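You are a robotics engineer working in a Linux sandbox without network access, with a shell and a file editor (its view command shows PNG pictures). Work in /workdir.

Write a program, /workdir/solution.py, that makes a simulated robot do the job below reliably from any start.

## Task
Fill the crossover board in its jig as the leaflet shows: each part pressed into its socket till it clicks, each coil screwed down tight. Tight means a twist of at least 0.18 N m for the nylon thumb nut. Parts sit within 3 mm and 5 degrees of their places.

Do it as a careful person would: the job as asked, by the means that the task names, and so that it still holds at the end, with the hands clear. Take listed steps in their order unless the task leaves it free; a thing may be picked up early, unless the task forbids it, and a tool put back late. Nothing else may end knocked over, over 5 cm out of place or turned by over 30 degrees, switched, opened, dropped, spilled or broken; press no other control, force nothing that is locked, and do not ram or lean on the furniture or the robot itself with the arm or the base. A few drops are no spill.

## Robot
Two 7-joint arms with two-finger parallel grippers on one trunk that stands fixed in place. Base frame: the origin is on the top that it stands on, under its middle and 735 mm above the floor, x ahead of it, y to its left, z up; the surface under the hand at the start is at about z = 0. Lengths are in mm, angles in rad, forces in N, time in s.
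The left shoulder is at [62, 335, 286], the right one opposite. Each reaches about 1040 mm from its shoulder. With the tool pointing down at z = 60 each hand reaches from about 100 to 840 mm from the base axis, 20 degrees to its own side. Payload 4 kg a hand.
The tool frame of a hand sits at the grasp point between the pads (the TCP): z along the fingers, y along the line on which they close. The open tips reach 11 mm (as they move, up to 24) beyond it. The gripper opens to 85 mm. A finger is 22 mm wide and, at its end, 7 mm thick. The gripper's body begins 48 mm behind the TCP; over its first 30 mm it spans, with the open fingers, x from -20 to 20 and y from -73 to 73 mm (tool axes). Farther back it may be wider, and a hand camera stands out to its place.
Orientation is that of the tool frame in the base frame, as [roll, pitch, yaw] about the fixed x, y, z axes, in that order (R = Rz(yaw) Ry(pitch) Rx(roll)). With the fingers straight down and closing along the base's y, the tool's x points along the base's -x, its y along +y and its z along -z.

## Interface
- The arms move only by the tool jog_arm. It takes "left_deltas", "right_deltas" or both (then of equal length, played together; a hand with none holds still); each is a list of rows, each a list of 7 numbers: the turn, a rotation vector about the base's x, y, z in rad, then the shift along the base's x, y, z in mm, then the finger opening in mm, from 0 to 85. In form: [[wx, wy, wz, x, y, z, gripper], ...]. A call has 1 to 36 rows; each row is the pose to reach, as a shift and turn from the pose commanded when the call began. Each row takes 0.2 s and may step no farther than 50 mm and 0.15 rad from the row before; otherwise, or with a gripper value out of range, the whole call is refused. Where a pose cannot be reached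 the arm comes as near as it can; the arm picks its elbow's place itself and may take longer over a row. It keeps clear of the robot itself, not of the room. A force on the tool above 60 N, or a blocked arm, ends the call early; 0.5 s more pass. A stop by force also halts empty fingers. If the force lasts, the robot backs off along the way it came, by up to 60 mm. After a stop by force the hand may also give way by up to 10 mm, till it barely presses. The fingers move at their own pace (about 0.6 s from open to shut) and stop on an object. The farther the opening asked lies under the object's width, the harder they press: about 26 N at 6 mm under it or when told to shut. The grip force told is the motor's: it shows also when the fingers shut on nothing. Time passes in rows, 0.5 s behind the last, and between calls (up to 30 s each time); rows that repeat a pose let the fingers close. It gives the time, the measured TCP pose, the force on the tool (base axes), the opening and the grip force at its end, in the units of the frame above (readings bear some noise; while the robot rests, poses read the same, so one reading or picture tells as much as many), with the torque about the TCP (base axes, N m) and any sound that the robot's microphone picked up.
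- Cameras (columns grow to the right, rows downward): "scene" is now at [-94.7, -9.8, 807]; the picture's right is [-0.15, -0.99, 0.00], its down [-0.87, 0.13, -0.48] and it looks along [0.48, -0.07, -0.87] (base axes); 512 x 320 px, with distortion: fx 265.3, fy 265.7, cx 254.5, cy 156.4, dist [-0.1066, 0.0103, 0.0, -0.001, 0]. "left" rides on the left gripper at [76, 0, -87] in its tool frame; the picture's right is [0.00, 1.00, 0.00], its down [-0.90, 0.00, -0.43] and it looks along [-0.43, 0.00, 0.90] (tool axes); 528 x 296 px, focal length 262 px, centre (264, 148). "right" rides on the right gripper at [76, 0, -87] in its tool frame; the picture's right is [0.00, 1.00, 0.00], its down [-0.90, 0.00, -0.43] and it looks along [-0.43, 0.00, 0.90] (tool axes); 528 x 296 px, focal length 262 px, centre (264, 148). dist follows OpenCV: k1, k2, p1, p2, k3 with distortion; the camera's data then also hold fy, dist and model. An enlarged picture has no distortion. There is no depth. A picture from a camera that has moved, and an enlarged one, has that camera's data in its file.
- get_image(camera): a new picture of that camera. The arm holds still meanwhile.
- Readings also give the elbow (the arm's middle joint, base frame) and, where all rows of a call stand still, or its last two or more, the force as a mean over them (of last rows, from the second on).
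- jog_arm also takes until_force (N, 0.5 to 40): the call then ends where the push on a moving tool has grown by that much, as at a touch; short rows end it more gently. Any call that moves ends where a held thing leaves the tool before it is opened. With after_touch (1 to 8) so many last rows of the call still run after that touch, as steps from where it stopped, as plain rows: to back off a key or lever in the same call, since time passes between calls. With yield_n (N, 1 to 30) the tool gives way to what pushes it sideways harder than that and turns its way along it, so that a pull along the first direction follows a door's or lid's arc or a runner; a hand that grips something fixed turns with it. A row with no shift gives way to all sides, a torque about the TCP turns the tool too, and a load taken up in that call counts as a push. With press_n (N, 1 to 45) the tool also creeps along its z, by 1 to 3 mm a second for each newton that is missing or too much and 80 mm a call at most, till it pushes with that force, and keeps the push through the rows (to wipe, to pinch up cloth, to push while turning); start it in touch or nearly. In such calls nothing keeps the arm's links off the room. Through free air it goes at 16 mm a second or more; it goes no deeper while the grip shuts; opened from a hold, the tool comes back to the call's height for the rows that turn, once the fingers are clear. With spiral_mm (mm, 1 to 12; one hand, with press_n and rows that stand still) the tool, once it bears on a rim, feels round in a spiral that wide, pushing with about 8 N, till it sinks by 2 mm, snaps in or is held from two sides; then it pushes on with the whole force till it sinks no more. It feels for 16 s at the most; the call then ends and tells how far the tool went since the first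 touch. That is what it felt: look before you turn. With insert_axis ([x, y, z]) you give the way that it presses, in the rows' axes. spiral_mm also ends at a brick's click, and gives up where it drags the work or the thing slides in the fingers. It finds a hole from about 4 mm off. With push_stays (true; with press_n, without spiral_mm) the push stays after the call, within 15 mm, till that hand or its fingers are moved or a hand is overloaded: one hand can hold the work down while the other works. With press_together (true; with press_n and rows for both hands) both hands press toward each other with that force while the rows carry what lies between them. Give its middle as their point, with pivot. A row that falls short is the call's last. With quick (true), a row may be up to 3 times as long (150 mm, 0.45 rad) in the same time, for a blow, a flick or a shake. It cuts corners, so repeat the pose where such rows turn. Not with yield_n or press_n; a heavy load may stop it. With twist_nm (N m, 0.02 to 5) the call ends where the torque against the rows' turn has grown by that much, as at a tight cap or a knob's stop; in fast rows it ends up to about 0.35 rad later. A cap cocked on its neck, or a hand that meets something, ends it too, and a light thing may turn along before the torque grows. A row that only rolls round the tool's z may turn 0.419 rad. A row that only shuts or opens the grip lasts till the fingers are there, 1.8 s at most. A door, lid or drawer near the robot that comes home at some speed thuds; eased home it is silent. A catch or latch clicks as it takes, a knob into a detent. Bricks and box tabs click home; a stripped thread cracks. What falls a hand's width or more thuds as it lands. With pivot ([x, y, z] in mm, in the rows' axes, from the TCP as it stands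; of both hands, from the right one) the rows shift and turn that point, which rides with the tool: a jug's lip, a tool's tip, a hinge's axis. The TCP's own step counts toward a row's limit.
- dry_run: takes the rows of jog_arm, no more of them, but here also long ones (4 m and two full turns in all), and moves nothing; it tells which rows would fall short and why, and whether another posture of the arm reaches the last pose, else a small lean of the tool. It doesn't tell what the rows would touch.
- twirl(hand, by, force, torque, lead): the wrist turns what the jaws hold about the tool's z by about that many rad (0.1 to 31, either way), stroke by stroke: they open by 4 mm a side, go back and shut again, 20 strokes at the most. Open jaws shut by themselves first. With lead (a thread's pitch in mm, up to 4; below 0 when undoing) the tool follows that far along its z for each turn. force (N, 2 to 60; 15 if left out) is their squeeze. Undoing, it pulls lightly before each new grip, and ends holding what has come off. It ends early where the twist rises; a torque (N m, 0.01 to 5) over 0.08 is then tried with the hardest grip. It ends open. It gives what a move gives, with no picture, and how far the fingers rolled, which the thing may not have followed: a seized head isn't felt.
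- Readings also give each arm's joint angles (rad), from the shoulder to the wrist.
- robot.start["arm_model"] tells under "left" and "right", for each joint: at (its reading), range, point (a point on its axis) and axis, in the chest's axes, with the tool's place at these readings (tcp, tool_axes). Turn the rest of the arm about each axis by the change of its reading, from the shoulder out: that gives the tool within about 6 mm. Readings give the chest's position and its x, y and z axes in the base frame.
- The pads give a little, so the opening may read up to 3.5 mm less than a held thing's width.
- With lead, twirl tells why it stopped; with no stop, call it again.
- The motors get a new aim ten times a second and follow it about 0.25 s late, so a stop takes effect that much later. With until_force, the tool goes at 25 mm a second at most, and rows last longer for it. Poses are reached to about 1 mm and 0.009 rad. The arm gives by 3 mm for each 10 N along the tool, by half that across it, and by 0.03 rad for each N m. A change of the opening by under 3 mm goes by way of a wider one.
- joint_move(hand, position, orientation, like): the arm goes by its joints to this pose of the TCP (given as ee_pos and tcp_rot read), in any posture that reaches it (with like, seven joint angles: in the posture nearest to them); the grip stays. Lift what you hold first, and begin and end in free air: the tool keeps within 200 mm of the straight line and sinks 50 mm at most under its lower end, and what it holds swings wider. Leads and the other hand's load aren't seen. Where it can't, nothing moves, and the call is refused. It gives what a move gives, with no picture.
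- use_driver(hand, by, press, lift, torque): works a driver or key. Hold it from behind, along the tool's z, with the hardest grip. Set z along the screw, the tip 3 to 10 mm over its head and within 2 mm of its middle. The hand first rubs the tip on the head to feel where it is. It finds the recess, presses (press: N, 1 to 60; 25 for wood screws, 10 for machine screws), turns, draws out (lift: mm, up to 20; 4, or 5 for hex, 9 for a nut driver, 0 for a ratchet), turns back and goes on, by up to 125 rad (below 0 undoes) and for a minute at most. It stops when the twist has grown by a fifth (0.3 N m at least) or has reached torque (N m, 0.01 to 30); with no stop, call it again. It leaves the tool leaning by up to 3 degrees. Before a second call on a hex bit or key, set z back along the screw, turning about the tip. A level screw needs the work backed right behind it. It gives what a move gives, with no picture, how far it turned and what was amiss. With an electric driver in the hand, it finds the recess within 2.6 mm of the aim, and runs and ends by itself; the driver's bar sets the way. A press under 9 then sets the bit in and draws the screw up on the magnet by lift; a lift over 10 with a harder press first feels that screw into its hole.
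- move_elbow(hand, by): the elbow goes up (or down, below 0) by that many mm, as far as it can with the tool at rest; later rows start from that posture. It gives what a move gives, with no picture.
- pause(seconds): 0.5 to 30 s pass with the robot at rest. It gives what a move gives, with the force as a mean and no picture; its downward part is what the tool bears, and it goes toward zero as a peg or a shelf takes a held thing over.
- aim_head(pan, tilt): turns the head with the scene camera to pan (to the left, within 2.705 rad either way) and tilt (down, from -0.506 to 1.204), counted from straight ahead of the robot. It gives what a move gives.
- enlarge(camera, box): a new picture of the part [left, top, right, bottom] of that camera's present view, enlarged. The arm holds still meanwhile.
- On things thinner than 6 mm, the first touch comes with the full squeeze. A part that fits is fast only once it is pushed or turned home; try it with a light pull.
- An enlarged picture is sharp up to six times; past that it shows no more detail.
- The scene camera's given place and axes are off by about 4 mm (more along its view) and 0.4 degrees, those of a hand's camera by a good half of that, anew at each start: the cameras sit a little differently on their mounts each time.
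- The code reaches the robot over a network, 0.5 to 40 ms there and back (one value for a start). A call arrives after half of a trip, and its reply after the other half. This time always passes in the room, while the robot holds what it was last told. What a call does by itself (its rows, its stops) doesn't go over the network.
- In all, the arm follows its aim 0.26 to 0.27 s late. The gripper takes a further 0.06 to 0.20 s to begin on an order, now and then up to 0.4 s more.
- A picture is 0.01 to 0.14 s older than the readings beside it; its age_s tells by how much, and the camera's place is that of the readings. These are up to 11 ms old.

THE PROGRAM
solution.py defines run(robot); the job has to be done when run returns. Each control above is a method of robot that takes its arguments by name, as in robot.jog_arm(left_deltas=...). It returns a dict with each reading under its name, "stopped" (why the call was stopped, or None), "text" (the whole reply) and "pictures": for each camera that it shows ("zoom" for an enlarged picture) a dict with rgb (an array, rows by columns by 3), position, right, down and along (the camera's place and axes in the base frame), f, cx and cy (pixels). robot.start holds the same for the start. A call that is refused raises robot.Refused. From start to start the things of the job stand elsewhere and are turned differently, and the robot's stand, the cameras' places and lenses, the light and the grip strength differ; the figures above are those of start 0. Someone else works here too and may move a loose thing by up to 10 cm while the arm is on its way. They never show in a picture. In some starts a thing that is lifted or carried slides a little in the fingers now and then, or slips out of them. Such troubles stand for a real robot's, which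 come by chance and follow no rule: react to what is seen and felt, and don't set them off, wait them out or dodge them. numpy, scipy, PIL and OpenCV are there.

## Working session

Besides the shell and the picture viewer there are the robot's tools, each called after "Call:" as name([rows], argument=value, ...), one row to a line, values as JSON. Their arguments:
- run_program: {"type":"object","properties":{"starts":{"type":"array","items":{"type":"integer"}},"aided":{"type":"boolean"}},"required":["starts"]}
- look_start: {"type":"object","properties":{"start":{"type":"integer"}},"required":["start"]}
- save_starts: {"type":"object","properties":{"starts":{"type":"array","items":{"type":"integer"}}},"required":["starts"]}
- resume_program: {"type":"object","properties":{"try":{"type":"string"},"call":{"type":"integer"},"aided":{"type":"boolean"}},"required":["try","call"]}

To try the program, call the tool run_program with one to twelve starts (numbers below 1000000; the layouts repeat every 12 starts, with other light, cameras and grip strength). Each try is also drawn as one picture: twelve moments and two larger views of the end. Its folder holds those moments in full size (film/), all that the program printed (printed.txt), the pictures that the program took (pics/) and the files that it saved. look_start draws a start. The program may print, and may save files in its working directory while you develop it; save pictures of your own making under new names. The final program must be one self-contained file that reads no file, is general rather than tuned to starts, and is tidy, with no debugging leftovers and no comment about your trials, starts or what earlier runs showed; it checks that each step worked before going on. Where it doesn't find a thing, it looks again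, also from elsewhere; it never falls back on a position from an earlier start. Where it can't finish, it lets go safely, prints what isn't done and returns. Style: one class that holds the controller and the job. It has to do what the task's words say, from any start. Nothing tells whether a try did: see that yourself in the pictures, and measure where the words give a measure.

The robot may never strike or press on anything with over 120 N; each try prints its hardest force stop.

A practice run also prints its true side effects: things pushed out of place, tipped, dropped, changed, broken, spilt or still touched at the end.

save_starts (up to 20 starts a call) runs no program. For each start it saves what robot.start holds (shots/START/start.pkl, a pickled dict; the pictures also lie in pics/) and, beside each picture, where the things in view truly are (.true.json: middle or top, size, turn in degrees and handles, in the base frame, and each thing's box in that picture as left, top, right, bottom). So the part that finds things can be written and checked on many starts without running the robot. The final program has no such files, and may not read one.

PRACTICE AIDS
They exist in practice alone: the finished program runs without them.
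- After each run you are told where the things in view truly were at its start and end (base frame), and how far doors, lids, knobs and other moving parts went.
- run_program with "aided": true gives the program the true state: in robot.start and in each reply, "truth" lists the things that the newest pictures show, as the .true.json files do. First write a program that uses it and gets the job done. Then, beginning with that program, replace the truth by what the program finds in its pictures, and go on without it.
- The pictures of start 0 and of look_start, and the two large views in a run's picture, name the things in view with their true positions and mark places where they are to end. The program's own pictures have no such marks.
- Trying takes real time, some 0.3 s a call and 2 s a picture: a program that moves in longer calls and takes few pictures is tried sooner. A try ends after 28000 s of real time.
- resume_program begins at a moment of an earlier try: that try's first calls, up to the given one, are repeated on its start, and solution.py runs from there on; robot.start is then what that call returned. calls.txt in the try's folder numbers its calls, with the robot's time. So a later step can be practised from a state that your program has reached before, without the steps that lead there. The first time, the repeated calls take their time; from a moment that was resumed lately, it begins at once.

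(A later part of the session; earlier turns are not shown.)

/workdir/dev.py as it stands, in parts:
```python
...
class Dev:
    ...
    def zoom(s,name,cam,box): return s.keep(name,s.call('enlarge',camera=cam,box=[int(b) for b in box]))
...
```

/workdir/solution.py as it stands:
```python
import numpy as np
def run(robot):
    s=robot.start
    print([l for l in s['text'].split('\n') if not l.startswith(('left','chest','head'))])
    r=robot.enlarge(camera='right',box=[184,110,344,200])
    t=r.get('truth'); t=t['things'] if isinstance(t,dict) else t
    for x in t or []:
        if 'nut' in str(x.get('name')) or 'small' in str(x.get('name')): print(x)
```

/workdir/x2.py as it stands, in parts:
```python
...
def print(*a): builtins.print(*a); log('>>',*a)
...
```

Call:
resume_program(try="027_start84", call=386, aided=true)

```text
start 84: the program ran to its end; ended at 855 s after 1 calls; force stops 0; side effects: none; picture: runs/029_start84/film.png
truly, at the start (base frame, mm): large copper coil middle [388.0, 143.0, 12.0], turned 136.0 degrees; medium copper coil middle [460.0, 303.0, 10.0], turned 170.0 degrees; small copper coil middle [428.0, 71.0, 9.0], turned 0.0 degrees; blue capacitor middle [144.0, -213.0, 10.0], turned -98.0 degrees; ceramic resistor middle [225.0, 277.0, 6.0], turned 73.0 degrees; yellow capacitor middle [202.0, -271.0, 9.0], turned 84.0 degrees; ceramic resistor middle [155.0, -81.0, 6.0], turned -53.0 degrees; ceramic resistor middle [151.0, -323.0, 6.0], turned 168.0 degrees; yellow capacitor middle [189.0, 143.0, 9.0], turned 177.0 degrees; blue capacitor middle [291.0, -328.0, 15.0], turned -87.0 degrees; green terminal block middle [424.0, -450.0, 7.0], turned 1.0 degrees; red capacitor middle [387.0, 299.0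, 6.0], turned -113.0 degrees; plug-in fuse middle [190.0, -187.0, 5.0], turned 54.0 degrees; grey terminal block middle [468.0, -132.0, 7.0], turned -78.0 degrees; red capacitor middle [456.0, 193.0, 6.0], turned 89.0 degrees; grey terminal block middle [221.0, -105.0, 7.0], turned 95.0 degrees
truly, at the end (base frame, mm): large copper coil middle [372.0, -83.0, 26.0], turned 101.0 degrees; medium copper coil middle [373.0, -169.0, 24.0], turned 114.0 degrees; small copper coil middle [372.0, -255.0, 22.0], turned -26.0 degrees; blue capacitor middle [144.0, -213.0, 10.0], turned -98.0 degrees; ceramic resistor middle [225.0, 277.0, 6.0], turned 73.0 degrees; yellow capacitor middle [202.0, -271.0, 9.0], turned 84.0 degrees; ceramic resistor middle [155.0, -81.0, 6.0], turned -53.0 degrees; ceramic resistor middle [151.0, -323.0, 6.0], turned 168.0 degrees; yellow capacitor middle [189.0, 143.0, 9.0], turned 177.0 degrees; blue capacitor middle [292.0, -328.0, 15.0], turned -87.0 degrees; green terminal block middle [424.0, -450.0, 7.0], turned 1.0 degrees; red capacitor middle [387.0, 299.0, 6.0], turned -113.0 degrees; plug-in fuse middle [190.0, -187.0, 5.0], turned 54.0 degrees; grey terminal block middle [468.0, -132.0, 7.0], turned -78.0 degrees; red capacitor middle [456.0, 193.0, 6.0], turned 89.0 degrees; grey terminal block middle [221.0, -105.0, 7.0], turned 95.0 degrees
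['time: 854.8', 'right_ee_pos: [371.5, -254.8, 66.0]', 'right_tcp_rot: [-3.14, -0.005, 0.229]', 'right_contact_force: [0.0, 0.0, 0.1]', 'right_ft_torque: [-0.01, -0.03, 0.01]', 'right_opening: 32.4', 'right_gripper_force: 0.0', 'right_joint angles: [0.208, 0.466, -0.028, 2.25, 0.026, 0.421, -0.028]', 'right_elbow: [249.5, -294.4, 660.8]', "right joints allow a turn about the tool's z of: [4.363, -4.363]"]
{'name': 'small copper coil', 'centre': [372.0, -255.0, 22.0], 'size': [35.0, 35.0, 17.0], 'yaw': -26.0, 'tilt': 0, 'foot_top_z': [14.0, 31.0]}
```

```bash
cd /workdir; ls runs/029_start84/pics | tail -3; ls runs/027_start84/pics | sed -n '1,4p'; python - <<'E'
import cv2,glob,numpy as np
fs=['runs/028_start84/pics/429_zoom.png']+sorted(glob.glob('runs/029_start84/pics/*zoom.png'))[-1:]
times=[float(l.split()[1]) for l in open('runs/027_start84/calls.txt') if 'enlarge' in l]
files=sorted(glob.glob('runs/027_start84/pics/*_zoom.png'),key=lambda f:int(f.split('/')[-1].split('_')[0]))
sel=[f for t,f in zip(times,files) if 820<t<850]
print(sel,fs)
ims=[cv2.resize(cv2.imread(f),(700,393)) for f in sel[-2:]+fs]
cv2.imwrite('my/a.png',np.vstack([np.hstack(ims[:2]),np.hstack(ims[2:])]))
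E
```

```text
435_zoom.json
435_zoom.png
000_left.json
000_left.png
000_right.json
000_right.png
['runs/027_start84/pics/406_zoom.png', 'runs/027_start84/pics/411_zoom.png', 'runs/027_start84/pics/421_zoom.png'] ['runs/028_start84/pics/429_zoom.png', 'runs/029_start84/pics/435_zoom.png']
```

View /workdir/my/a.png

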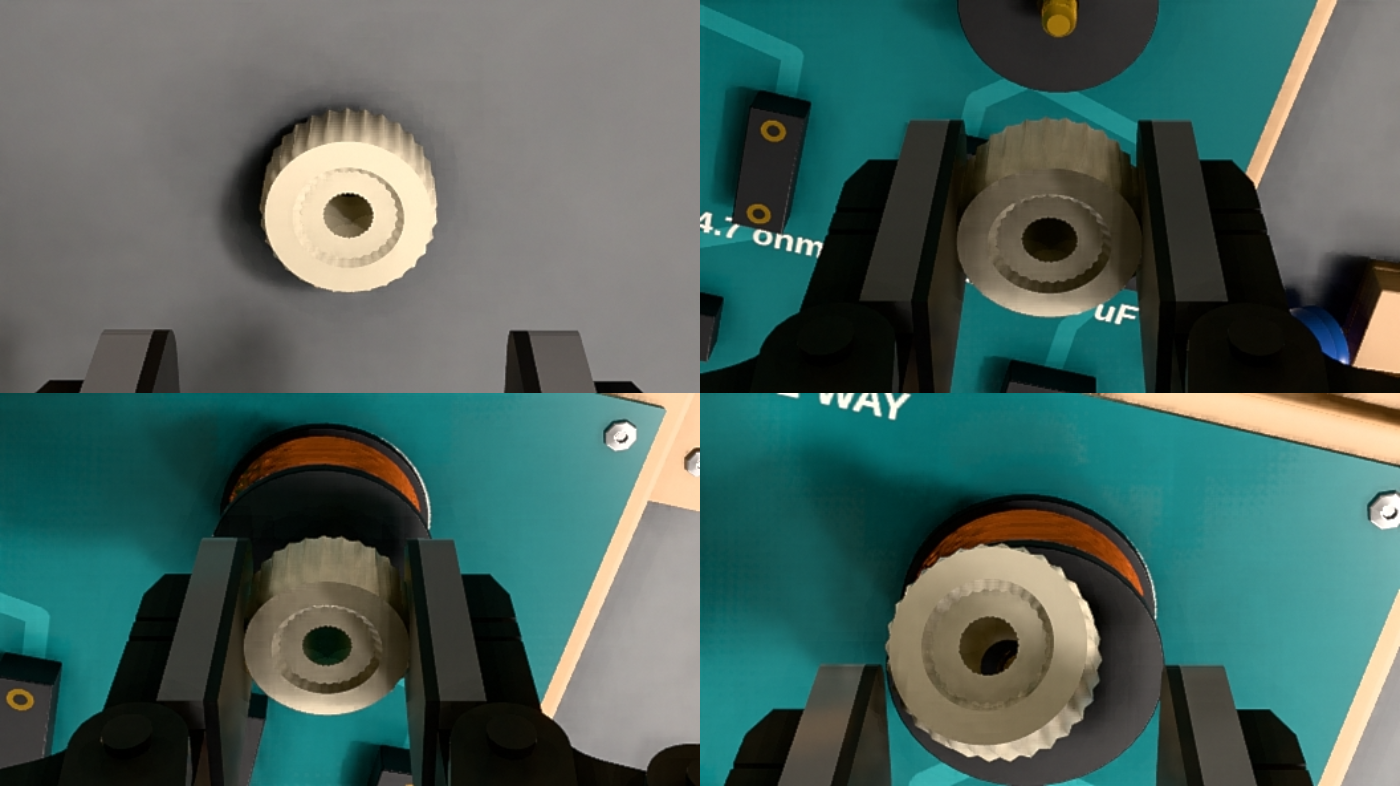

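```bash
cd /workdir; cat src/*.py x2.py > solution.py; cat >> solution.py <<'E'
def PICK(j,S): return S[:6]
E
cat src/20_fit.py; cat src/30_plan.py | head -80
```

```text
# ---------------------------------------------------------------- fitting shapes to pictures

EDGE, TUBE, PIN, MARK = range(4)


def project(view, points):
    local = (points - view.T[:3, 3]) @ view.T[:3, :3]
    return view.centre + view.f * local[..., :2] / np.maximum(local[..., 2:], 1)


def on_level(view, pixels, z):
    """Where the rays through these pixels meet the height z."""
    flat = (np.asarray(pixels, float) - view.centre) / view.f
    ray = np.concatenate([flat, np.ones_like(flat[..., :1])], -1) @ view.T[:3, :3].T
    return view.T[:3, 3] + ray * (z - view.T[2, 3]) / np.minimum(ray[..., 2:], -1e-3)


def in_picture(view, pixels, border=2):
    return ((pixels >= border) & (pixels < np.array(view.rgb.shape[1::-1]) - 1 - border)).all(-1)


def sample(image, pixels):
    """The image's values at a two-dimensional array of pixels."""
    return cv2.remap(image, pixels.astype(np.float32), None, cv2.INTER_LINEAR, borderMode=cv2.BORDER_REPLICATE)


@lru_cache(maxsize=None)
def edges_of(name):
    """Points along a part's edges: place, direction, the two faces' normals, rounding and sort."""
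    kind, rows = KINDS[name], []
    half, bevel = kind.half, 0.3 if kind.bore else 0.8

    def along(length):
        return np.linspace(1.5 - length, length - 1.5, max(4, int(length * 0.7)))

    if kind.is_round:
        rims, dish = (NUT_RIMS, NUT_DISH) if name == "thumb nut" else (((half[0], half[2]), (half[0], -half[2])), 0)
        for angle, end in product(np.arange(36) * 10 * DEG, (1, -1)):
            out, way = turn(2, angle) @ X, turn(2, angle) @ Y
            radius, height = rims[end < 0]
            rows.append((out * (radius - bevel) + Z * (height - end * bevel), way, out, end * Z, bevel, EDGE))
            if kind.bore and round(angle / DEG) % 20 == 0:
                rows.append((out * kind.bore / 2 + end * Z * (half[2] - dish), way, end * Z, end * Z, 0, MARK))
        if kind.colour != "coil":
            rows += [(z * Z, side * Z, 0 * Z, 0 * Z, half[0], TUBE) for z in along(half[2]) for side in (1, -1) if z > rims[1][1]]
    else:
        for i, a, b in product(range(3), (1, -1), (1, -1)):
            way, n1, n2 = np.roll(np.eye(3), -i, 0) * [[1], [a], [b]]
            rows += [((n1 + n2) * (half - bevel) + way * t, way, n1, n2, bevel, EDGE) for t in along(half[i])]
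    if kind.pitch:
        rows += [(side * kind.pitch / 2 * X - (half[2] + d) * Z, Z, 0 * Z, 0 * Z, 0, PIN)
                 for side in (1, -1) for d in np.linspace(1.2, 5.2, 6)]
    if kind.takes_wires:
        for face, x, (out, way), side, t in product((Y, -Y), (5.4, -5.4), ((X, Z), (Z, X)), (3, -3), (1.4, -1.4)):
            rows.append((face * half + [x, 0, -0.5] + side * out + t * way, way, face, face, 0, MARK))
    point, way, n1, n2, radius, sort = map(np.array, zip(*rows))
    return Record(point=point, way=way, n1=n1, n2=n2, radius=radius, sort=sort)


def outline(name, T, view, blinds=()):
    """A part's edges at one or many poses: places, pixels, outward normals in the picture and weights."""
    e, kind = edges_of(name), KINDS[name]
    R = T[..., :3, :3]
    eye = (view.T[:3, 3] - T[..., None, :3, 3]) @ R
    sight = unit(eye - e.point)
    facing = (sight * e.n1).sum(-1), (sight * e.n2).sum(-1)
    front, back = np.maximum(*facing), np.minimum(*facing)
    out = unit(np.cross(e.way, sight))
    out *= np.where((out * (e.n1 + e.n2)).sum(-1) < 0, -1, 1)[..., None]
    crease = (back > 0) & (e.sort == EDGE)
    local = e.point + e.radius[:, None] * np.where(crease[..., None], unit(e.n1 + e.n2), out)
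    weight = np.where(crease, 0.4 * np.clip(back * 8, 0, 1), front > 0)
    weight = np.where(e.sort == MARK, np.clip(front * 4 - 0.8, 0, 1), weight)
    steep = np.abs((sight * e.way).sum(-1)) > 0.95
    weight = np.where((e.sort == TUBE) | (e.sort == PIN), ~steep, weight)
    pins = e.sort == PIN
    weight[..., pins] *= ~hidden(part_solids(name)[:1], local[..., pins, :], eye, 0.6)
    points = placed(T, local) if T.ndim == 2 else local @ np.swapaxes(R, -1, -2) + T[:, None, :3, 3]
    pixels = project(view, points)
    way = project(view, points + e.way @ np.swapaxes(R, -1, -2)) - pixels
    normal = unit(way[..., ::-1] * [1, -1])
    outward = project(view, points + out @ np.swapaxes(R, -1, -2)) - pixels
    normal *= np.where((normal * outward).sum(-1) < 0, -1, 1)[..., None]
    weight *= in_picture(view, pixels) & ~hidden(blinds, points, view.T[:3, 3], 0.7)
    rim = ((e.sort == EDGE) & ~crease) | (e.sort == TUBE)
    return Record(points=points, pixels=pixels, normal=normal, weight=weight, rim=rim, pins=pins, kind=kind)


def edge_tensor(view):
    """The colour gradient's structure tensor, in units of the picture's faint edges."""
    if view.tensor is None:
        image = cv2.GaussianBlur(np.sqrt(view.rgb.astype(np.float32) + 6), (0, 0), 0.9)
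        gx, gy = cv2.Sobel(image, cv2.CV_32F, 1, 0) / 8, cv2.Sobel(image, cv2.CV_32F, 0, 1) / 8
        tensor = np.dstack([(gx * gx).sum(-1), (gx * gy).sum(-1), (gy * gy).sum(-1)])
        grain = np.sqrt(np.median(tensor[..., 0] + tensor[..., 2]))
        view.tensor = tensor / max(0.16, 3 * grain) ** 2
    return view.tensor


def edge_strength(tensor, normal):
    """How strong an edge with this normal is."""
    c, s = normal[..., 0], normal[..., 1]
    across = tensor[..., 0] * c * c + 2 * tensor[..., 1] * c * s + tensor[..., 2] * s * s
    along = tensor[..., 0] + tensor[..., 2] - across
    return np.maximum(np.sqrt(np.maximum(across, 0)) - 0.8 * np.sqrt(np.maximum(along, 0)), 0)


def pixels_per_mm(view, point):
    return view.f / max((point - view.T[:3, 3]) @ view.T[:3, 2], 1)


def rough_fits(name, views, poses, shifts, slack, count):
    """The best of these poses, each at the best of the shifts, by edges within the slack and by colour."""
    centre, total = poses[:, :3, 3].mean(0), 0
    bins = turn(2, np.arange(12) * 15 * DEG)[:, :2, 0]
    for view in views:
        scale = pixels_per_mm(view, centre)
        size = 2 * int(slack * scale) + 1
        strength = [edge_strength(edge_tensor(view), normal).astype(np.float32) for normal in bins]
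        maps = [cv2.blur(cv2.dilate(s / (s + 1), np.ones((size, size))), (size, size)) - 0.4 for s in strength]
        colour = colour_map(view, KINDS[name].colour)
        maps = np.pad(np.array(maps + [0.5 * (colour - 0.5)], np.float32), ((0, 0), (1, 1), (1, 1)))
        _, height, width = maps.shape
        move = np.rint(project(view, centre + shifts) - project(view, centre)).astype(np.int32)
        scores = []
        for some in np.array_split(poses, 1 + len(poses) * len(shifts) // 12000):
            o = outline(name, some, view, view.blinds if len(poses) < 200 else ())
            order = np.argsort(-o.weight, 1, kind="stable")[:, :(o.weight > 0).sum(1).max():1 + (len(poses) > 500)]
            pixels, normal = (np.take_along_axis(a, order[..., None], 1) for a in (o.pixels, o.normal))
            weight, rim = (np.take_along_axis(a, order, 1) for a in (o.weight, o.rim))
            layer = np.rint(np.arctan2(normal[..., 1], normal[..., 0]) / (15 * DEG)).astype(np.int32) % 12
            score = 0
            for at, layers, weights in ((pixels, layer, weight),
                                        ((pixels - normal * (slack + 1) * scale)[:, ::2], 12, (weight * rim)[:, ::2] * 2)):
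                at = np.rint(at).astype(np.int32) + 1
                u = np.clip(at[..., 0, None] + move[:, 0], 0, width - 1)
                v = np.clip(at[..., 1, None] + move[:, 1], 0, height - 1)
                found = maps.ravel()[(np.asarray(layers)[..., None] * height + v) * width + u]
                score = score + (weights[:, None].astype(np.float32) @ found)[:, 0]
            scores.append(score)
        total = total + np.vstack(scores)
    best, fits = total.argmax(1), []
    for k in np.argsort(-total.max(1)):
        T = shifted(poses[k], shifts[best[k]])
        if all(gap(T, kept)[0] > 2 * slack or gap(T, kept)[1] > 14 * DEG for kept in fits):
            fits.append(T)
        if len(fits) == count:
            break
    return fits


def fine_fit(name, views, T, prior, reaches=(2.5, 2, 1.5, 1.2, 0.9, 0.6, 0.5, 0.4)):
    """Pull a pose onto the edges in the views. The prior is a pose and a 6 x 6 stiffness (shift, turn)."""
    home, stiffness = prior
    for reach in reaches:
        A = stiffness + np.diag([0.1] * 3 + [10] * 3)
        b = stiffness @ np.r_[home[:3, 3] - T[:3, 3], spin_of(home[:3, :3] @ T[:3, :3].T)]
        for view in views:
            o, scale = outline(name, T, view, view.blinds), pixels_per_mm(view, T[:3, 3])
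            use = o.weight > 0
            if use.sum() < 4:
                continue
            span = np.where(o.pins[use], max(reach, 1.5), max(reach, 1.5 / scale))[:, None]
            steps = span * np.linspace(-1, 1, 41)
            normal = o.normal[use, None]
            strength = edge_strength(sample(edge_tensor(view), o.pixels[use, None] + normal * steps[..., None] * scale), normal)
            peaks = (strength[:, 1:-1] >= strength[:, :-2]) & (strength[:, 1:-1] > strength[:, 2:])
            merit = peaks * np.sqrt(strength[:, 1:-1]) * (1 - 0.7 * (steps / span)[:, 1:-1] ** 2)
            k, rows = merit.argmax(1) + 1, np.arange(len(steps))
            blurred = np.minimum(strength, 3)
            offset = np.where(o.pins[use], (blurred * steps).sum(1) / (blurred.sum(1) + 1e-6), steps[rows, k])
            found = np.where(o.pins[use], strength.max(1), strength[rows, k] * (merit.max(1) > 0))
            weight = o.weight[use] * found / (found + 1) / (1 + (offset / (0.5 * span[:, 0])) ** 2) / 0.3 ** 2
            points = o.points[use]
            way = np.stack([((project(view, points + d) - o.pixels[use]) * normal[:, 0]).sum(-1) for d in np.eye(3)], -1)
            J = np.hstack([way, np.cross(points - T[:3, 3], way)]) / scale
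            A, b = A + J.T @ (J * weight[:, None]), b + J.T @ (weight * offset)
        step = np.linalg.solve(A, b)
        T = pose(T[:3, 3] + step[:3], spin(step[3:]) @ T[:3, :3])
    return T


def judge(name, views, T):
    """How well a pose explains the views: a score to compare poses, and shares that edges and colour bear out."""
    score, weight, rims, colours, pins = 0, 1, [], [], []
    for view in views:
        o, scale = outline(name, T, view, view.blinds), pixels_per_mm(view, T[:3, 3])
        normal = o.normal[:, None]
        steps = np.where(o.pins, 0.9, 0.3)[:, None, None] * np.linspace(-1, 1, 7)[:, None] * scale
        strength = edge_strength(sample(edge_tensor(view), o.pixels[:, None] + normal * steps), normal).max(1)
        strength = strength / (strength + 1)
        colour = sample(colour_map(view, o.kind.colour), o.pixels[:, None] + normal * scale * np.array([[-1.2], [1.5]]))
        score += o.weight @ (strength - 0.35 + 0.4 * o.rim * (colour[:, 0] - colour[:, 1] - 0.3))
        weight, seen = weight + o.weight.sum(), o.weight > 0
        rims += list(strength[seen & o.rim])
        colours += list(colour[seen & o.rim, 0])
        pins += list(strength[seen & o.pins])
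    share = [np.sum(v) / max(len(v), least) for v, least in ((rims, 10), (colours, 10), (pins, 1))]
    return Record(name=name, T=T, score=score, quality=score / weight, edges=share[0], colour=share[1], pins=share[2], seen=weight)


def stiffness_of(R, shift, angle):
    """Stiffness for a prior with these spreads (mm, degrees) along and about the axes R."""
    K = np.zeros((6, 6))
    K[:3, :3] = R / np.square(shift) @ R.T
    K[3:, 3:] = R / np.square(np.multiply(angle, DEG)) @ R.T
    return K


def lying_fit(name, views, T, reaches=(2.5, 2, 1.5, 1.2, 0.9, 0.6, 0.5, 0.4)):
    """A fine fit that keeps the height and the tilt; a round part may roll."""
    R = T[:3, :3]
    stiffness = stiffness_of(np.eye(3), (20, 20, 0.03), (0.05, 0.05, 20))
    if KINDS[name].is_round and abs(R[2, 2]) < 0.5:
        stiffness[3:, 3:] = stiffness_of(axes(Z, R[:, 2]), (1, 1, 1), (30, 0.05, 20))[3:, 3:]
    return fine_fit(name, views, T, (T, stiffness), reaches)


def grid_of(reach, step, heights=(0,)):
    ticks = np.arange(-reach, reach + step / 2, step)
    return np.array(list(product(ticks, ticks, heights)), float)


def window(view, point, radius, scale):
    """The piece of a view round a point, at about so many pixels to the mm."""
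    zoom, middle = min(1.0, scale / pixels_per_mm(view, point)), project(view, point)
    reach, size = radius * pixels_per_mm(view, point), np.array(view.rgb.shape[1::-1])
    (left, top), (right, bottom) = np.clip(middle - reach, 0, size - 24).astype(int), np.clip(middle + reach, 24, size).astype(int)
    centre = (view.centre - (left, top) + 0.5) * zoom - 0.5

    def cut(image):
        return cv2.resize(image[top:bottom, left:right], None, fx=zoom, fy=zoom, interpolation=cv2.INTER_AREA)

    piece = new_view(cut(view.rgb), view.f * zoom, centre, view.T, view.blinds)
    colour_map(view, "white")
    piece.colours = {name: cut(mask) for name, mask in view.colours.items()}
    return piece


# ---------------------------------------------------------------- grips

def pinches(name, up):
    """Where fingers can close on a part that has this direction up: line, width, middle, contact points and their area."""
    kind, half = KINDS[name], KINDS[name].half

    def face(a, b, reach_a, reach_b):
        ticks = [(np.arange(n) + 0.5) * 2 * reach / n - reach for reach in (reach_a, reach_b) for n in [int(1.5 * reach)]]
        points = np.array([s * a + t * b for s, t in product(*ticks)])
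        return points, 4 * reach_a * reach_b / len(points)

    if kind.is_round:
        level = unit(np.cross(Z, up)) if abs(up[2]) < 0.99 else X
        ways = [(way, 2 * half[0], 0 * Z, *face(np.cross(Z, way), Z, 3.5, half[2]))
                for way in turn(2, np.arange(0, 180, 15) * DEG) @ level]
    else:
        ways = [(X, 2 * half[0], 0 * Z, *face(Y, Z, half[1], half[2])), (Y, 2 * half[1], 0 * Z, *face(X, Z, half[0], half[2]))]
    if kind.pitch:
        tips = np.vstack([face(X, Y, 2.5, 2.5)[0] + side * kind.pitch / 2 * X for side in (1, -1)])
        ways.append((Z, 2 * half[2] + PIN_LENGTH, -PIN_LENGTH / 2 * Z, tips, 4.2))
    else:
        ways.append((Z, 2 * half[2], 0 * Z, *face(X, Y, 0.7 * half[0], 0.7 * half[0])))
    return [way for way in ways if abs(way[0] @ up) < 0.56]


def grips_on(name, T):
    """Tool poses that grip a part where it lies, with the width gripped and how poor each grip is."""
    R, poses, widths, costs = T[:3, :3], [], [], []
    aside, height = (a.ravel() for a in np.meshgrid(np.arange(-21, 21.1, 1.5), (1.4, 3.5, 6, 9, 13.5)))
    for (way, width, middle, points, cell), tilt, flip in product(pinches(name, R[2]), range(-60, 61, 12), (1, -1)):
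        y, centre, tip = flip * R @ way, placed(T, [middle])[0], tip_reach(width)
        z = spin(tilt * DEG * y) @ unit(y * y[2] - Z)
        x = np.cross(y, z)
        corner = 11 * abs(x[2]) + (width / 2 + 9) * abs(y[2])
        depth = (max(lowest(name, T), 0) + height + corner - centre[2] - aside * x[2]) / z[2]
        across, along = points @ R.T @ x - aside[:, None], points @ R.T @ z - depth[:, None]
        area = cell * ((np.abs(across) < 11) & (along < 0) & (along > -36)).sum(1)
        enough = 0.85 * cell * len(points) if KINDS[name].bore and not way[2] else 110
        good = area >= (0.65 * enough if KINDS[name].bore else 36)
        poses.append(pose(centre + np.outer(aside, x) + np.outer(depth - tip, z), np.stack([x, y, z], 1))[good])
        widths.append(np.full(good.sum(), width))
        costs.append((2.5 * np.maximum(1 - area / enough, 0) * (2 if KINDS[name].bore else 1) + 1.5 * (1 + z[2]) + abs(tilt) / 100
                      + 0.015 * np.abs(aside) + 0.03 * height + 2 * abs(y[2]) + 1.5 * way[2])[good])
    return np.vstack(poses), np.concatenate(widths), np.concatenate(costs)


def rough_grips_on(name, T):
    """Like grips_on, but closing in any direction: the part has to turn between the fingers, and sits there anyhow."""
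    choices = product(range(0, 360, 10), range(-40, 41, 10), (0, 8, -8, 15, -15), (0, 3.5, -3.5, 7, -7), (1.5, 5))
    yaw, tilt, roll, aside, height = np.array(list(choices)).T
    R = turn(2, yaw * DEG) @ turn(1, tilt * DEG) @ turn(0, roll * DEG) @ axes(-Z, X)
    points = np.vstack([skin(s, KINDS[name].half.max() / 4) for s in part_solids(name, pose(R=T[:3, :3]))])
    across, beside, along = np.moveaxis(np.float32(points) @ np.float32(R), -1, 0)
    width, middle = np.ptp(beside, axis=1), (beside.max(1) + beside.min(1)) / 2
    corner = 11 * np.abs(R[:, 2, 0]) + (width / 2 + 9) * np.abs(R[:, 2, 1])
    depth = (max(lowest(name, T), 0) + height + corner - T[2, 3] - aside * R[:, 2, 0] - middle * R[:, 2, 1]) / R[:, 2, 2]
    inset = np.minimum(11 - np.abs(across - aside[:, None]), depth[:, None] - along)
    good = (width < 72) & ((inset > 0).mean(1) > 0.2)
    for side in (1, -1):
        touched, held = (np.where(inset > least, side * beside, -99).max(1) for least in (0, 2))
        good &= touched - held < 1.5
    poses = pose(T[:3, 3] + (R @ np.c_[aside, middle, depth - tip_reach(width)][..., None])[..., 0], R)
    costs = np.abs(roll) / 12 + np.abs(tilt) / 60 + np.abs(aside) / 14 + width / 12 - 3 * (inset > 0).mean(1)
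    return poses[good], width[good], costs[good]


def backed(T, by):
    """Tool poses drawn back along their own z."""
    return shifted(T, -np.multiply.outer(by, T[:3, 2]))


def clear_of_each_other(giver, width, taker, thickness, margin):
    """Whether the taker can come in and close, and the giver can open and leave. Poses are in the part's frame."""
    tests = ((giver, width, taker, thickness), (giver, width, backed(taker, [0, 10, 25, 55]), thickness + 8),
             (taker, thickness, backed(giver, [0, 10, 25, 55]), width + 9))
    for portion, least in ((0, margin), (1, margin + 7)):
        for still, still_opening, moving, opening in tests:
            points = placed(inverse(still) @ moving, hand_skin(round(opening))[portion])
```

Call:
run_program(starts=[84])

```text
start 84: the program ran to its end; ended at 1648 s after 991 calls; force stops 0; side effects: none; picture: runs/030_start84/film.png
truly, at the start (base frame, mm): large copper coil middle [388.0, 143.0, 12.0], turned 136.0 degrees; medium copper coil middle [460.0, 303.0, 10.0], turned 170.0 degrees; small copper coil middle [428.0, 71.0, 9.0], turned 0.0 degrees; blue capacitor middle [144.0, -213.0, 10.0], turned -98.0 degrees; ceramic resistor middle [225.0, 277.0, 6.0], turned 73.0 degrees; yellow capacitor middle [202.0, -271.0, 9.0], turned 84.0 degrees; ceramic resistor middle [155.0, -81.0, 6.0], turned -53.0 degrees; ceramic resistor middle [151.0, -323.0, 6.0], turned 168.0 degrees; yellow capacitor middle [189.0, 143.0, 9.0], turned 177.0 degrees; blue capacitor middle [291.0, -328.0, 15.0], turned -87.0 degrees; green terminal block middle [424.0, -450.0, 7.0], turned 1.0 degrees; red capacitor middle [387.0, 299.0, 6.0], turned -113.0 degrees; plug-in fuse middle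 [190.0, -187.0, 5.0], turned 54.0 degrees; grey terminal block middle [468.0, -132.0, 7.0], turned -78.0 degrees; red capacitor middle [456.0, 193.0, 6.0], turned 89.0 degrees; grey terminal block middle [221.0, -105.0, 7.0], turned 95.0 degrees
truly, at the end (base frame, mm): large copper coil middle [95.0, 113.0, 12.0], turned 160.0 degrees; medium copper coil middle [373.0, -170.0, 24.0], turned 126.0 degrees; small copper coil middle [372.0, -255.0, 22.0], turned -55.0 degrees; blue capacitor middle [144.0, -213.0, 10.0], turned -98.0 degrees; ceramic resistor middle [225.0, 277.0, 6.0], turned 73.0 degrees; yellow capacitor middle [202.0, -271.0, 9.0], turned 84.0 degrees; ceramic resistor middle [155.0, -81.0, 6.0], turned -53.0 degrees; ceramic resistor middle [151.0, -323.0, 6.0], turned 168.0 degrees; yellow capacitor middle [189.0, 143.0, 9.0], turned 177.0 degrees; blue capacitor middle [293.0, -329.0, 15.0], turned -90.0 degrees; green terminal block middle [424.0, -450.0, 7.0], turned 1.0 degrees; red capacitor middle [387.0, 299.0, 6.0], turned -113.0 degrees; plug-in fuse middle [190.0, -187.0, 5.0], turned 54.0 degrees; grey terminal block middle [468.0, -132.0, 7.0], turned -78.0 degrees; red capacitor middle [456.0, 193.0, 6.0], turned 89.0 degrees; grey terminal block middle [221.0, -105.0, 7.0], turned 95.0 degrees
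Trouble at 129 s: the large coil slipped out of the right hand.
Giving up a step: no large coil is to be found.
Trouble at 650 s: the left hand met something 37 mm before its grip.
Trouble at 710 s: the left hand met something 37 mm before its grip.
Giving up a step: a thumb nut's coil isn't on its stud.
Not done: the large coil at [57. 88.] on the board.
Not done: the thumb nut at [57. 88.] on the board.
sim 1647.7 real 2064 cpu 382 MB 500
```

```bash
cd /workdir; cp final_v1.py solution.py; ls runs/030_start84; cut -c1-260 runs/030_start84/log.txt | head -150
```

```text
calls.txt
d0138.2_seat.pkl
d0159.6_exam.pkl
d0171.0_exam.pkl
d0188.8_exam.pkl
d0203.7_exam.pkl
d0212.0_exam.pkl
d0228.7_exam.pkl
d0243.5_exam.pkl
d0271.8_exam.pkl
d0288.1_exam.pkl
d0302.8_exam.pkl
d0313.2_exam.pkl
d0328.5_exam.pkl
d0393.1_exam.pkl
d0400.4_exam.pkl
d0411.1_exam.pkl
d0421.5_exam.pkl
d0435.9_exam.pkl
d0447.8_exam.pkl
d0457.4_exam.pkl
d0472.2_exam.pkl
d0482.3_exam.pkl
d0499.0_exam.pkl
d0513.7_exam.pkl
d0544.5_held.pkl
d0557.0_seat.pkl
d0574.4_exam.pkl
d0583.8_exam.pkl
d0593.9_exam.pkl
d0603.7_exam.pkl
d0613.6_exam.pkl
d0625.8_exam.pkl
d0650.0_pick.pkl
d0660.2_exam.pkl
d0670.0_exam.pkl
d0686.9_exam.pkl
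d0710.0_pick.pkl
d0720.1_exam.pkl
d0733.4_exam.pkl
d0750.0_exam.pkl
d0847.2_held.pkl
d0859.6_seat.pkl
d0928.3_exam.pkl
d0938.4_exam.pkl
d0949.5_exam.pkl
d0961.9_exam.pkl
d0975.9_exam.pkl
d0998.9_exam.pkl
d1010.9_exam.pkl
d1021.9_exam.pkl
d1036.0_exam.pkl
d1047.2_exam.pkl
d1056.4_exam.pkl
d1068.6_exam.pkl
d1084.5_exam.pkl
d1099.1_exam.pkl
d1109.3_exam.pkl
d1122.7_exam.pkl
d1136.2_exam.pkl
d1147.8_exam.pkl
d1159.7_exam.pkl
d1172.8_exam.pkl
d1183.9_exam.pkl
d1207.0_held.pkl
d1350.3_seat.pkl
d1372.6_exam.pkl
d1383.8_exam.pkl
d1428.4_exam.pkl
d1451.6_held.pkl
d1638.1_seat.pkl
film
film.png
log.txt
pics
plan0075.jpg
plan0082.jpg
plan0086.jpg
plan0132.jpg
plan0251.jpg
plan0258.jpg
plan0262.jpg
plan0337.jpg
plan0344.jpg
plan0352.jpg
plan0356.jpg
plan0369.jpg
plan0374.jpg
plan0380.jpg
plan0386.jpg
plan0653.jpg
plan0714.jpg
printed.txt
solution.py
state0074.pkl
state0107.pkl
state0426.pkl
state0451.pkl
state0516.pkl
state0557.pkl
state0634.pkl
state0888.pkl
  82 scan [ 180. -576.   10.] [('white', [144.0, -376.0])]
  86 scan [ 318. -649.   10.] [('grey', [577.0, -375.0])]
86 #74 real102 INSTALL large coil [372. -82.  26.]
  97 examine coil [390. 149.  20.] [0] ['large coil q0.65 s76 c0.98 w118 [388.3 143.5  12. ] up[0. 0. 1.]']
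  97 #84 pick large coil right [388. 144.  12.] c0.2 tilt0 play5 X grip[0.   0.   9.06] z[-0. -0. -1.]
    in right d[-0.36  0.27 -0.24] r[ 0.09  0.29 -0.19]
    closed right 55.8 55.7 17.3 [-0.6, 0.9, 0.8]
    ['install', 'mount_coil', 'put_on_stud', 'hover', 'come_over', 'travel', 'travel', 'follow', 'jog', 'call', 'call']
>> Trouble at 129 s: the large coil slipped out of the right hand.
  132 scan [373. -82.   0.] [('coil', [385.0, 38.0]), ('orange', [238.0, -349.0]), ('white', [396.0, -260.0]), ('white', [390.0, -284.0]), ('white', [367.0, -296.0]), ('white', [341.0, -300.0]), ('grey', [371.0, -246.0]), ('grey', [314.0, -327.0]), ('grey', [2
132 #107 real144 INSTALL large coil [372. -82.  26.]
    stands_out inf 
  151 examine coil [459. 307.  20.] [0] ['medium coil q0.58 s69 c0.83 w119 [460.2 302.4  10. ] up[0. 0. 1.]']
  160 examine coil [422.  76.  20.] [0] ['small coil q0.35 s41 c0.85 w120 [427.7  70.1   8.5] up[0. 0. 1.]']
  171 examine coil [422.  76.  20.] [0] ['small coil q0.36 s86 c0.85 w240 [427.8  70.1   8.5] up[0. 0. 1.]']
  189 examine coil [ 532. -409.   20.] [0] []
  204 examine coil [385.  38.  20.] [0] []
  212 examine coil [512.  81.  20.] [0] []
  229 examine coil [ 590. -405.   20.] [0] []
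  244 examine coil [651. 385.  20.] [0] []
  258 scan [ 180. -576.   10.] []
  262 scan [ 313. -649.   10.] []
  272 examine coil [391.  84.  20.] [0] []
  288 examine coil [ 532. -409.   20.] [0] []
  303 examine coil [500.  80.  20.] [0] []
  313 examine coil [651. 385.  20.] [0] []
  328 examine coil [ 577. -404.   20.] [0] []
  344 scan [ 315. -529.   10.] [('coil', [157.0, -244.0])]
  352 scan [240. 205.  10.] [('grey', [176.0, -60.0]), ('grey', [19.0, -95.0]), ('grey', [192.0, 182.0]), ('grey', [227.0, -6.0])]
  356 scan [385. 122.  10.] [('grey', [290.0, 249.0])]
  369 scan [  96. -189.   10.] [('coil', [367.0, -404.0]), ('coil', [73.0, -259.0]), ('grey', [135.0, -351.0]), ('grey', [256.0, -190.0]), ('grey', [295.0, -99.0]), ('grey', [220.0, -125.0]), ('grey', [295.0, -176.0]), ('grey', [359.0, -87.0]), ('grey', [295.0
  374 scan [ 423. -615.   10.] [('coil', [204.0, -311.0]), ('blue', [286.0, -303.0]), ('white', [262.0, -547.0]), ('grey', [608.0, -370.0])]
  380 scan [ 103. -402.   10.] []
  386 scan [438. -76.  10.] [('coil', [394.0, 51.0]), ('coil', [135.0, -296.0]), ('white', [352.0, -274.0]), ('grey', [179.0, -206.0]), ('grey', [340.0, -320.0])]
  393 examine coil [394.  51.  20.] [0] []
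  400 examine coil [392.  85.  20.] [0] []
  411 examine coil [ 367. -404.   20.] [0] []
  422 examine coil [  73. -259.   20.] [0] []
  436 examine coil [ 533. -408.   20.] [0] []
  448 examine coil [ 157. -244.   20.] [0] []
  457 examine coil [ 135. -296.   20.] [0] []
  472 examine coil [501.  80.  20.] [0] []
  482 examine coil [651. 385.  20.] [0] []
  499 examine coil [ 578. -404.   20.] [0] []
  514 examine coil [ 204. -311.   20.] [0] []
    ['install', 'mount_coil', 'put_on_stud', 'fetch', 'find']
>> Giving up a step: no large coil is to be found.
514 #426 real620 INSTALL medium coil [ 372. -170.   24.]
  514 #426 pick medium coil left [460. 302.  10.] c0.2 tilt0 play5 Y grip[-0.   0.  12.9] z[ 0. -0. -1.]
    in left d[-0.93  0.32 -0.29] r[ 0.2  -0.12 -0.28]
    closed left 45.8 45.1 21.8 [0.7, 0.7, -0.1]
    held medium coil q0.56 s30 c0.71 w54 1 vs prior (tool) [ 0.18 -0.01 -0.26] [ 0.05 -0.35  5.08] 
    554 #447 jog_arm left {'until_force': 4} F[1.1, -0.6, 0.5] p[372.7, -168.1, 37.3] op45.1 ["stopped in row 23 (left hand): the force on the tool changed by as much as was asked; the commanded pose now lies on the row's line, as far along as the tool got"]
    height d[0.29 1.58 0.45] r[-0.25 -0.02 -0.35] [1.1, -0.6, 0.5]
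    height d[0.29 1.58 0.45] r[-0.25 -0.02 -0.35] [1.1, -0.6, 0.5]
    stands_out -0.11914611841565659 
557 #451 real669 INSTALL small coil [ 372. -255.   22.]
  574 examine grey [ 371. -246.   10.] [13.8, 20.8] []
  584 examine grey [ 349. -250.   10.] [13.8, 20.8] []
  594 examine white [ 396. -260.   10.] [0, 13.8, 20.8] []
  604 examine grey [ 392. -232.   10.] [13.8, 20.8] []
  614 examine white [ 352. -274.   10.] [13.8, 20.8] []
  626 examine white [ 390. -284.   10.] [13.8, 20.8] []
  626 #501 pick small coil left [428.  70.   8.] c0.2 tilt0 play5 X grip[-0.    0.   15.76] z[ 0. -0. -1.]
    650 #509 jog_arm left {'until_force': 4} F[0.2, 0.0, 0.8] p[426.4, 70.4, 60.8] op46.7 ["stopped in row 2 (left hand): the force on the tool changed by as much as was asked; the commanded pose now lies on the row's line, as far along as the tool got"]
    in left d[ -1.22   0.68 -36.54] r[-0.63 -0.    0.08]
    ['install', 'mount_coil', 'put_on_stud', 'fetch', 'pick_up', 'pick_up', 'come_in', 'come_in']
>> Trouble at 650 s: the left hand met something 37 mm before its grip.
  653 scan [428.  70.   8.] [('coil', [393.0, 38.0]), ('coil', [508.0, 83.0]), ('coil', [270.0, 374.0]), ('orange', [372.0, -155.0]), ('white', [340.0, -173.0]), ('white', [361.0, -222.0]), ('white', [343.0, -199.0]), ('white', [401.0, -148.0]), ('grey', [291.
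653 #516 real793 INSTALL small coil [ 372. -255.   22.]
  660 examine coil [428.  70.   8.] [0] ['small coil q0.38 s46 c0.87 w120 [427.7  70.1   8.5] up[0. 0. 1.]']
  670 examine coil [393.  38.  20.] [0] []
  687 examine white [ 361. -222.   10.] [13.8, 20.8] []
  687 #542 pick small coil left [428.  70.   9.] c0.3 tilt0 play5 Y grip[ 0.   -0.   15.75] z[-0.  0. -1.]
    710 #550 jog_arm left {'until_force': 4} F[-1.5, -0.7, 1.7] p[429.1, 68.8, 60.9] op47.1 ["stopped in row 3 (left hand): the force on the tool changed by as much as was asked; the commanded pose now lies on the row's line, as far along as the tool got"]
    in left d[  1.71   0.83 -36.63] r[-0.38  0.29  0.27]
    ['install', 'mount_coil', 'put_on_stud', 'fetch', 'pick_up', 'pick_up', 'come_in', 'come_in']
>> Trouble at 710 s: the left hand met something 37 mm before its grip.
  714 scan [428.  70.   9.] [('coil', [218.0, -233.0]), ('coil', [596.0, 82.0]), ('coil', [391.0, 37.0]), ('grey', [200.0, 111.0]), ('grey', [493.0, -123.0])]
714 #557 real872 INSTALL small coil [ 372. -255.   22.]
  720 examine coil [428.  70.   9.] [0] ['small coil q0.37 s44 c0.89 w120 [427.6  70.3   8.5] up[ 0. -0.  1.]']
  733 examine coil [428.  70.   9.] [0] ['small coil q0.39 s92 c0.85 w240 [427.7  70.3   8.5] up[0. 0. 1.]']
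  750 examine coil [508.  83.  20.] [0] []
  761 examine coil [391.  37.  20.] [0] ['large coil q0.52 s61 c0.68 w118 [396.1  44.8  21. ] up[0.3 0.2 0.9]']
  761 #590 pick large coil right [396.  45.  21.] c0.1 tilt0 play5 Y grip[0.01 0.   0.02] z[-0.29 -0.2  -0.93]
    in right d[-0.79 -0.31 -0.44] r[-0.09  0.17 -0.12]
    closed right 55.8 54.7 21.7 [0.8, 0.0, 0.0]
  807 set_aside right large coil
    814 #607 jog_arm right {'until_force': 4} F[-0.2, -0.2, -2.5] p[94.6, 112.1, 22.8] op54.7 ["stopped in row 14 (right hand): the force on the tool changed by as much as was asked; the commanded pose now lies on the row's line, as far along as the tool got"]
    at [ 95.14 115.08  17.27]
  816 #609 pick small coil left [428.  70.   9.] c0.3 tilt0 play5 X grip[ 0.   -0.   15.75] z[-0.  0. -1.]
    in left d[-0.35 -0.29 -0.13] r[-0.04  0.11 -0.21]
    closed left 35.8 36.1 21.7 [0.1, 1.4, 2.2]
    held small coil q0.60 s33 c1.00 w55 1 vs prior (tool) [ 0.24 -0.01  0.66] [ 0.03 -1.27  2.51] 
    856 #630 jog_arm left {'until_force': 4} F[-0.1, -0.9, 0.5] p[373.5, -253.3, 39.3] op35.8 ["stopped in row 21 (left hand): the force on the tool changed by as much as was asked; the commanded pose now lies on the row's line, as far along as the tool got"]
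    height d[-0.28  1.47  0.46] r[ 0.2   0.01 -0.28] [-0.1, -0.9, 0.5]
    height d[-0.28  1.47  0.46] r[ 0.2   0.01 -0.28] [-0.1, -0.9, 0.5]
    stands_out 1.2513947366426166 
860 #634 real1060 INSTALL thumb nut [372. -82.  45.]
    ['install', 'mount_nut']
>> Giving up a step: a thumb nut's coil isn't on its stud.
860 #634 real1060 INSTALL thumb nut [ 372. -170.   41.]
  868 examine white [224. 273.  10.] [0] ['resistor q0.67 s71 c0.74 w107 [223.9 274.3   5.5] up[ 0.  1. -0.]']
  894 examine white [153. -79.  10.] [0] ['resistor q0.64 s72 c0.57 w112 [153.2 -78.7   5.5] up[-0.  1. -0.]']
  905 examine white [ 154. -323.   10.] [0] ['resistor q0.61 s66 c0.59 w108 [ 154.4 -323.7    5.5] up[0. 1. 0.]']
  917 examine white [ 449. -394.   10.] [0] ['thumb nut q0.65 s86 c0.66 w132 [ 445.2 -390.4    7. ] up[-0. -0.  1.]']
  928 examine white [ 340. -173.   10.] [13.8, 20.8] []
  938 examine white [ 343. -199.   10.] [13.8, 20.8] []
  950 examine white [ 367. -296.   10.] [0, 13.8, 20.8] []
  962 examine white [ 401. -148.   10.] [0, 13.8, 20.8] []
  976 examine white [ 341. -300.   10.] [0, 13.8, 20.8] []
  990 examine green [ 422. -445.   10.] [0] ['green terminal block q0.64 s79 c0.93 w123 [ 424.5 -447.4    7. ] up[ 0.  1. -0.]']
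  999 examine grey [ 291. -241.   10.] [13.8, 20.8] []
  1011 examine grey [ 292. -281.   10.] [13.8, 20.8] []
  1022 examine grey [292. -51.  10.] [np.float64(12.050633540906722), 13.8, 20.8] []
  1036 examine grey [ 295. -215.   10.] [13.8, 20.8] []
  1047 examine grey [ 324. -269.   10.] [13.8, 20.8] []
  1056 examine grey [ 407. -223.   10.] [0, 13.8, 20.8] []
  1069 examine grey [408. -69.  10.] [0, 13.8, 20.8] []
  1084 examine grey [ 313. -234.   10.] [13.8, 20.8] []
  1099 examine grey [ 256. -190.   10.] [13.8, 20.8] []
  1109 examine grey [295. -99.  10.] [13.8, 20.8] []
  1123 examine grey [ 295. -176.   10.] [13.8, 20.8] []
  1136 examine grey [359. -87.  10.] [13.8, 20.8] []
  1148 examine grey [ 305. -200.   10.] [13.8, 20.8] []
  1160 examine grey [ 398. -207.   10.] [0, 13.8, 20.8] []
  1173 examine grey [ 256. -279.   10.] [13.8, 20.8] []
  1184 examine orange [ 372. -155.   10.] [13.8, 20.8, np.float64(33.72237361869155)] []
  1184 #845 pick thumb nut right [ 445. -390.    7.] c0.4 tilt0 play5 Y grip[-0.    0.   18.26] z[ 0. -0. -1.]
    in right d[0.19 0.3  0.05] r[-0.32  0.11  0.23]
    closed right 23.6 24.1 21.6 [0.3, 0.5, 0.4]
    held thumb nut q0.52 s30 c0.45 w58 1 vs prior (tool) [-1.08  0.11 -0.05] [ 0.21  0.22 -4.89] 
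    1214 #865 jog_arm right {'until_force': 4} F[-0.4, 0.2, -0.3] p[372.7, -169.3, 63.4] op24.1 ["stopped in row 12 (right hand): the force on the tool changed by as much as was asked; the commanded pose now lies on the row's line, as far along as the tool got
    height d[-0.23  0.27  4.62] r[ 0.09 -0.41  0.3 ] [-0.4, 0.2, -0.3]
    height d[-0.23  0.27  4.62] r[ 0.09 -0.41  0.3 ] [-0.4, 0.2, -0.3]
    1333 #881 twirl right {'hand': 'right', 'by': 10, 'lead': 1.0, 'force': 45, 'torque': 0.3} F[1.1, 0.2, -0.3] p[372.3, -169.5, 62.6] op35.9 ['fingers rolled: 10.001', 'strokes: 5']
    1347 #884 twirl right {'hand': 'right', 'by': 10, 'lead': 1.0, 'force': 45, 'torque': 0.27} F[0.5, -0.4, 0.1] p[372.3, -170.1, 62.9] op36.8 ['fingers rolled: 0.035', 'strokes: 2', 'stopped: the twist at the wrist rose to the torque asked for']
    stands_out 0.24553820540069182 
1350 #888 real1714 INSTALL thumb nut [ 372. -255.   38.]
  1361 examine white [ 144. -376.   10.] [0] ['thumb nut q0.65 s86 c0.72 w133 [ 145.6 -373.6    7. ] up[ 0. -0.  1.]']
  1373 examine grey [ 135. -351.   10.] [0] []
  1384 examine grey [ 193. -415.   10.] [0] []
  1384 #914 pick thumb nut left [ 146. -374.    7.] c1.0 tilt24 play5 Y grip[ 2.55  0.68 20.69] z[-0.39 -0.11 -0.91]
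    in left d[-0.38  0.94 -0.41] r[ 0.07 -0.12 -0.31]
    closed left 23.6 24.3 18.1 [0.8, -0.6, 0.1]
  1412 set_aside left thumb nut
    1421 #930 jog_arm left {'until_force': 4} F[-0.4, 0.7, -0.6] p[412.4, 82.0, 27.8] op24.3 ["stopped in row 16 (left hand): the force on the tool changed by as much as was asked; the commanded pose now lies on the row's line, as far along as the tool got"]
    at [410.13  84.93   7.  ]
  1428 examine white [410.  85.   7.] [0] ['thumb nut q0.69 s92 c0.80 w133 [410.8  83.9   7. ] up[0. 0. 1.]']
  1428 #940 pick thumb nut left [411.  84.   7.] c0.1 tilt0 play5 X grip[ 0.   -0.   18.25] z[-0.  0. -1.]
```

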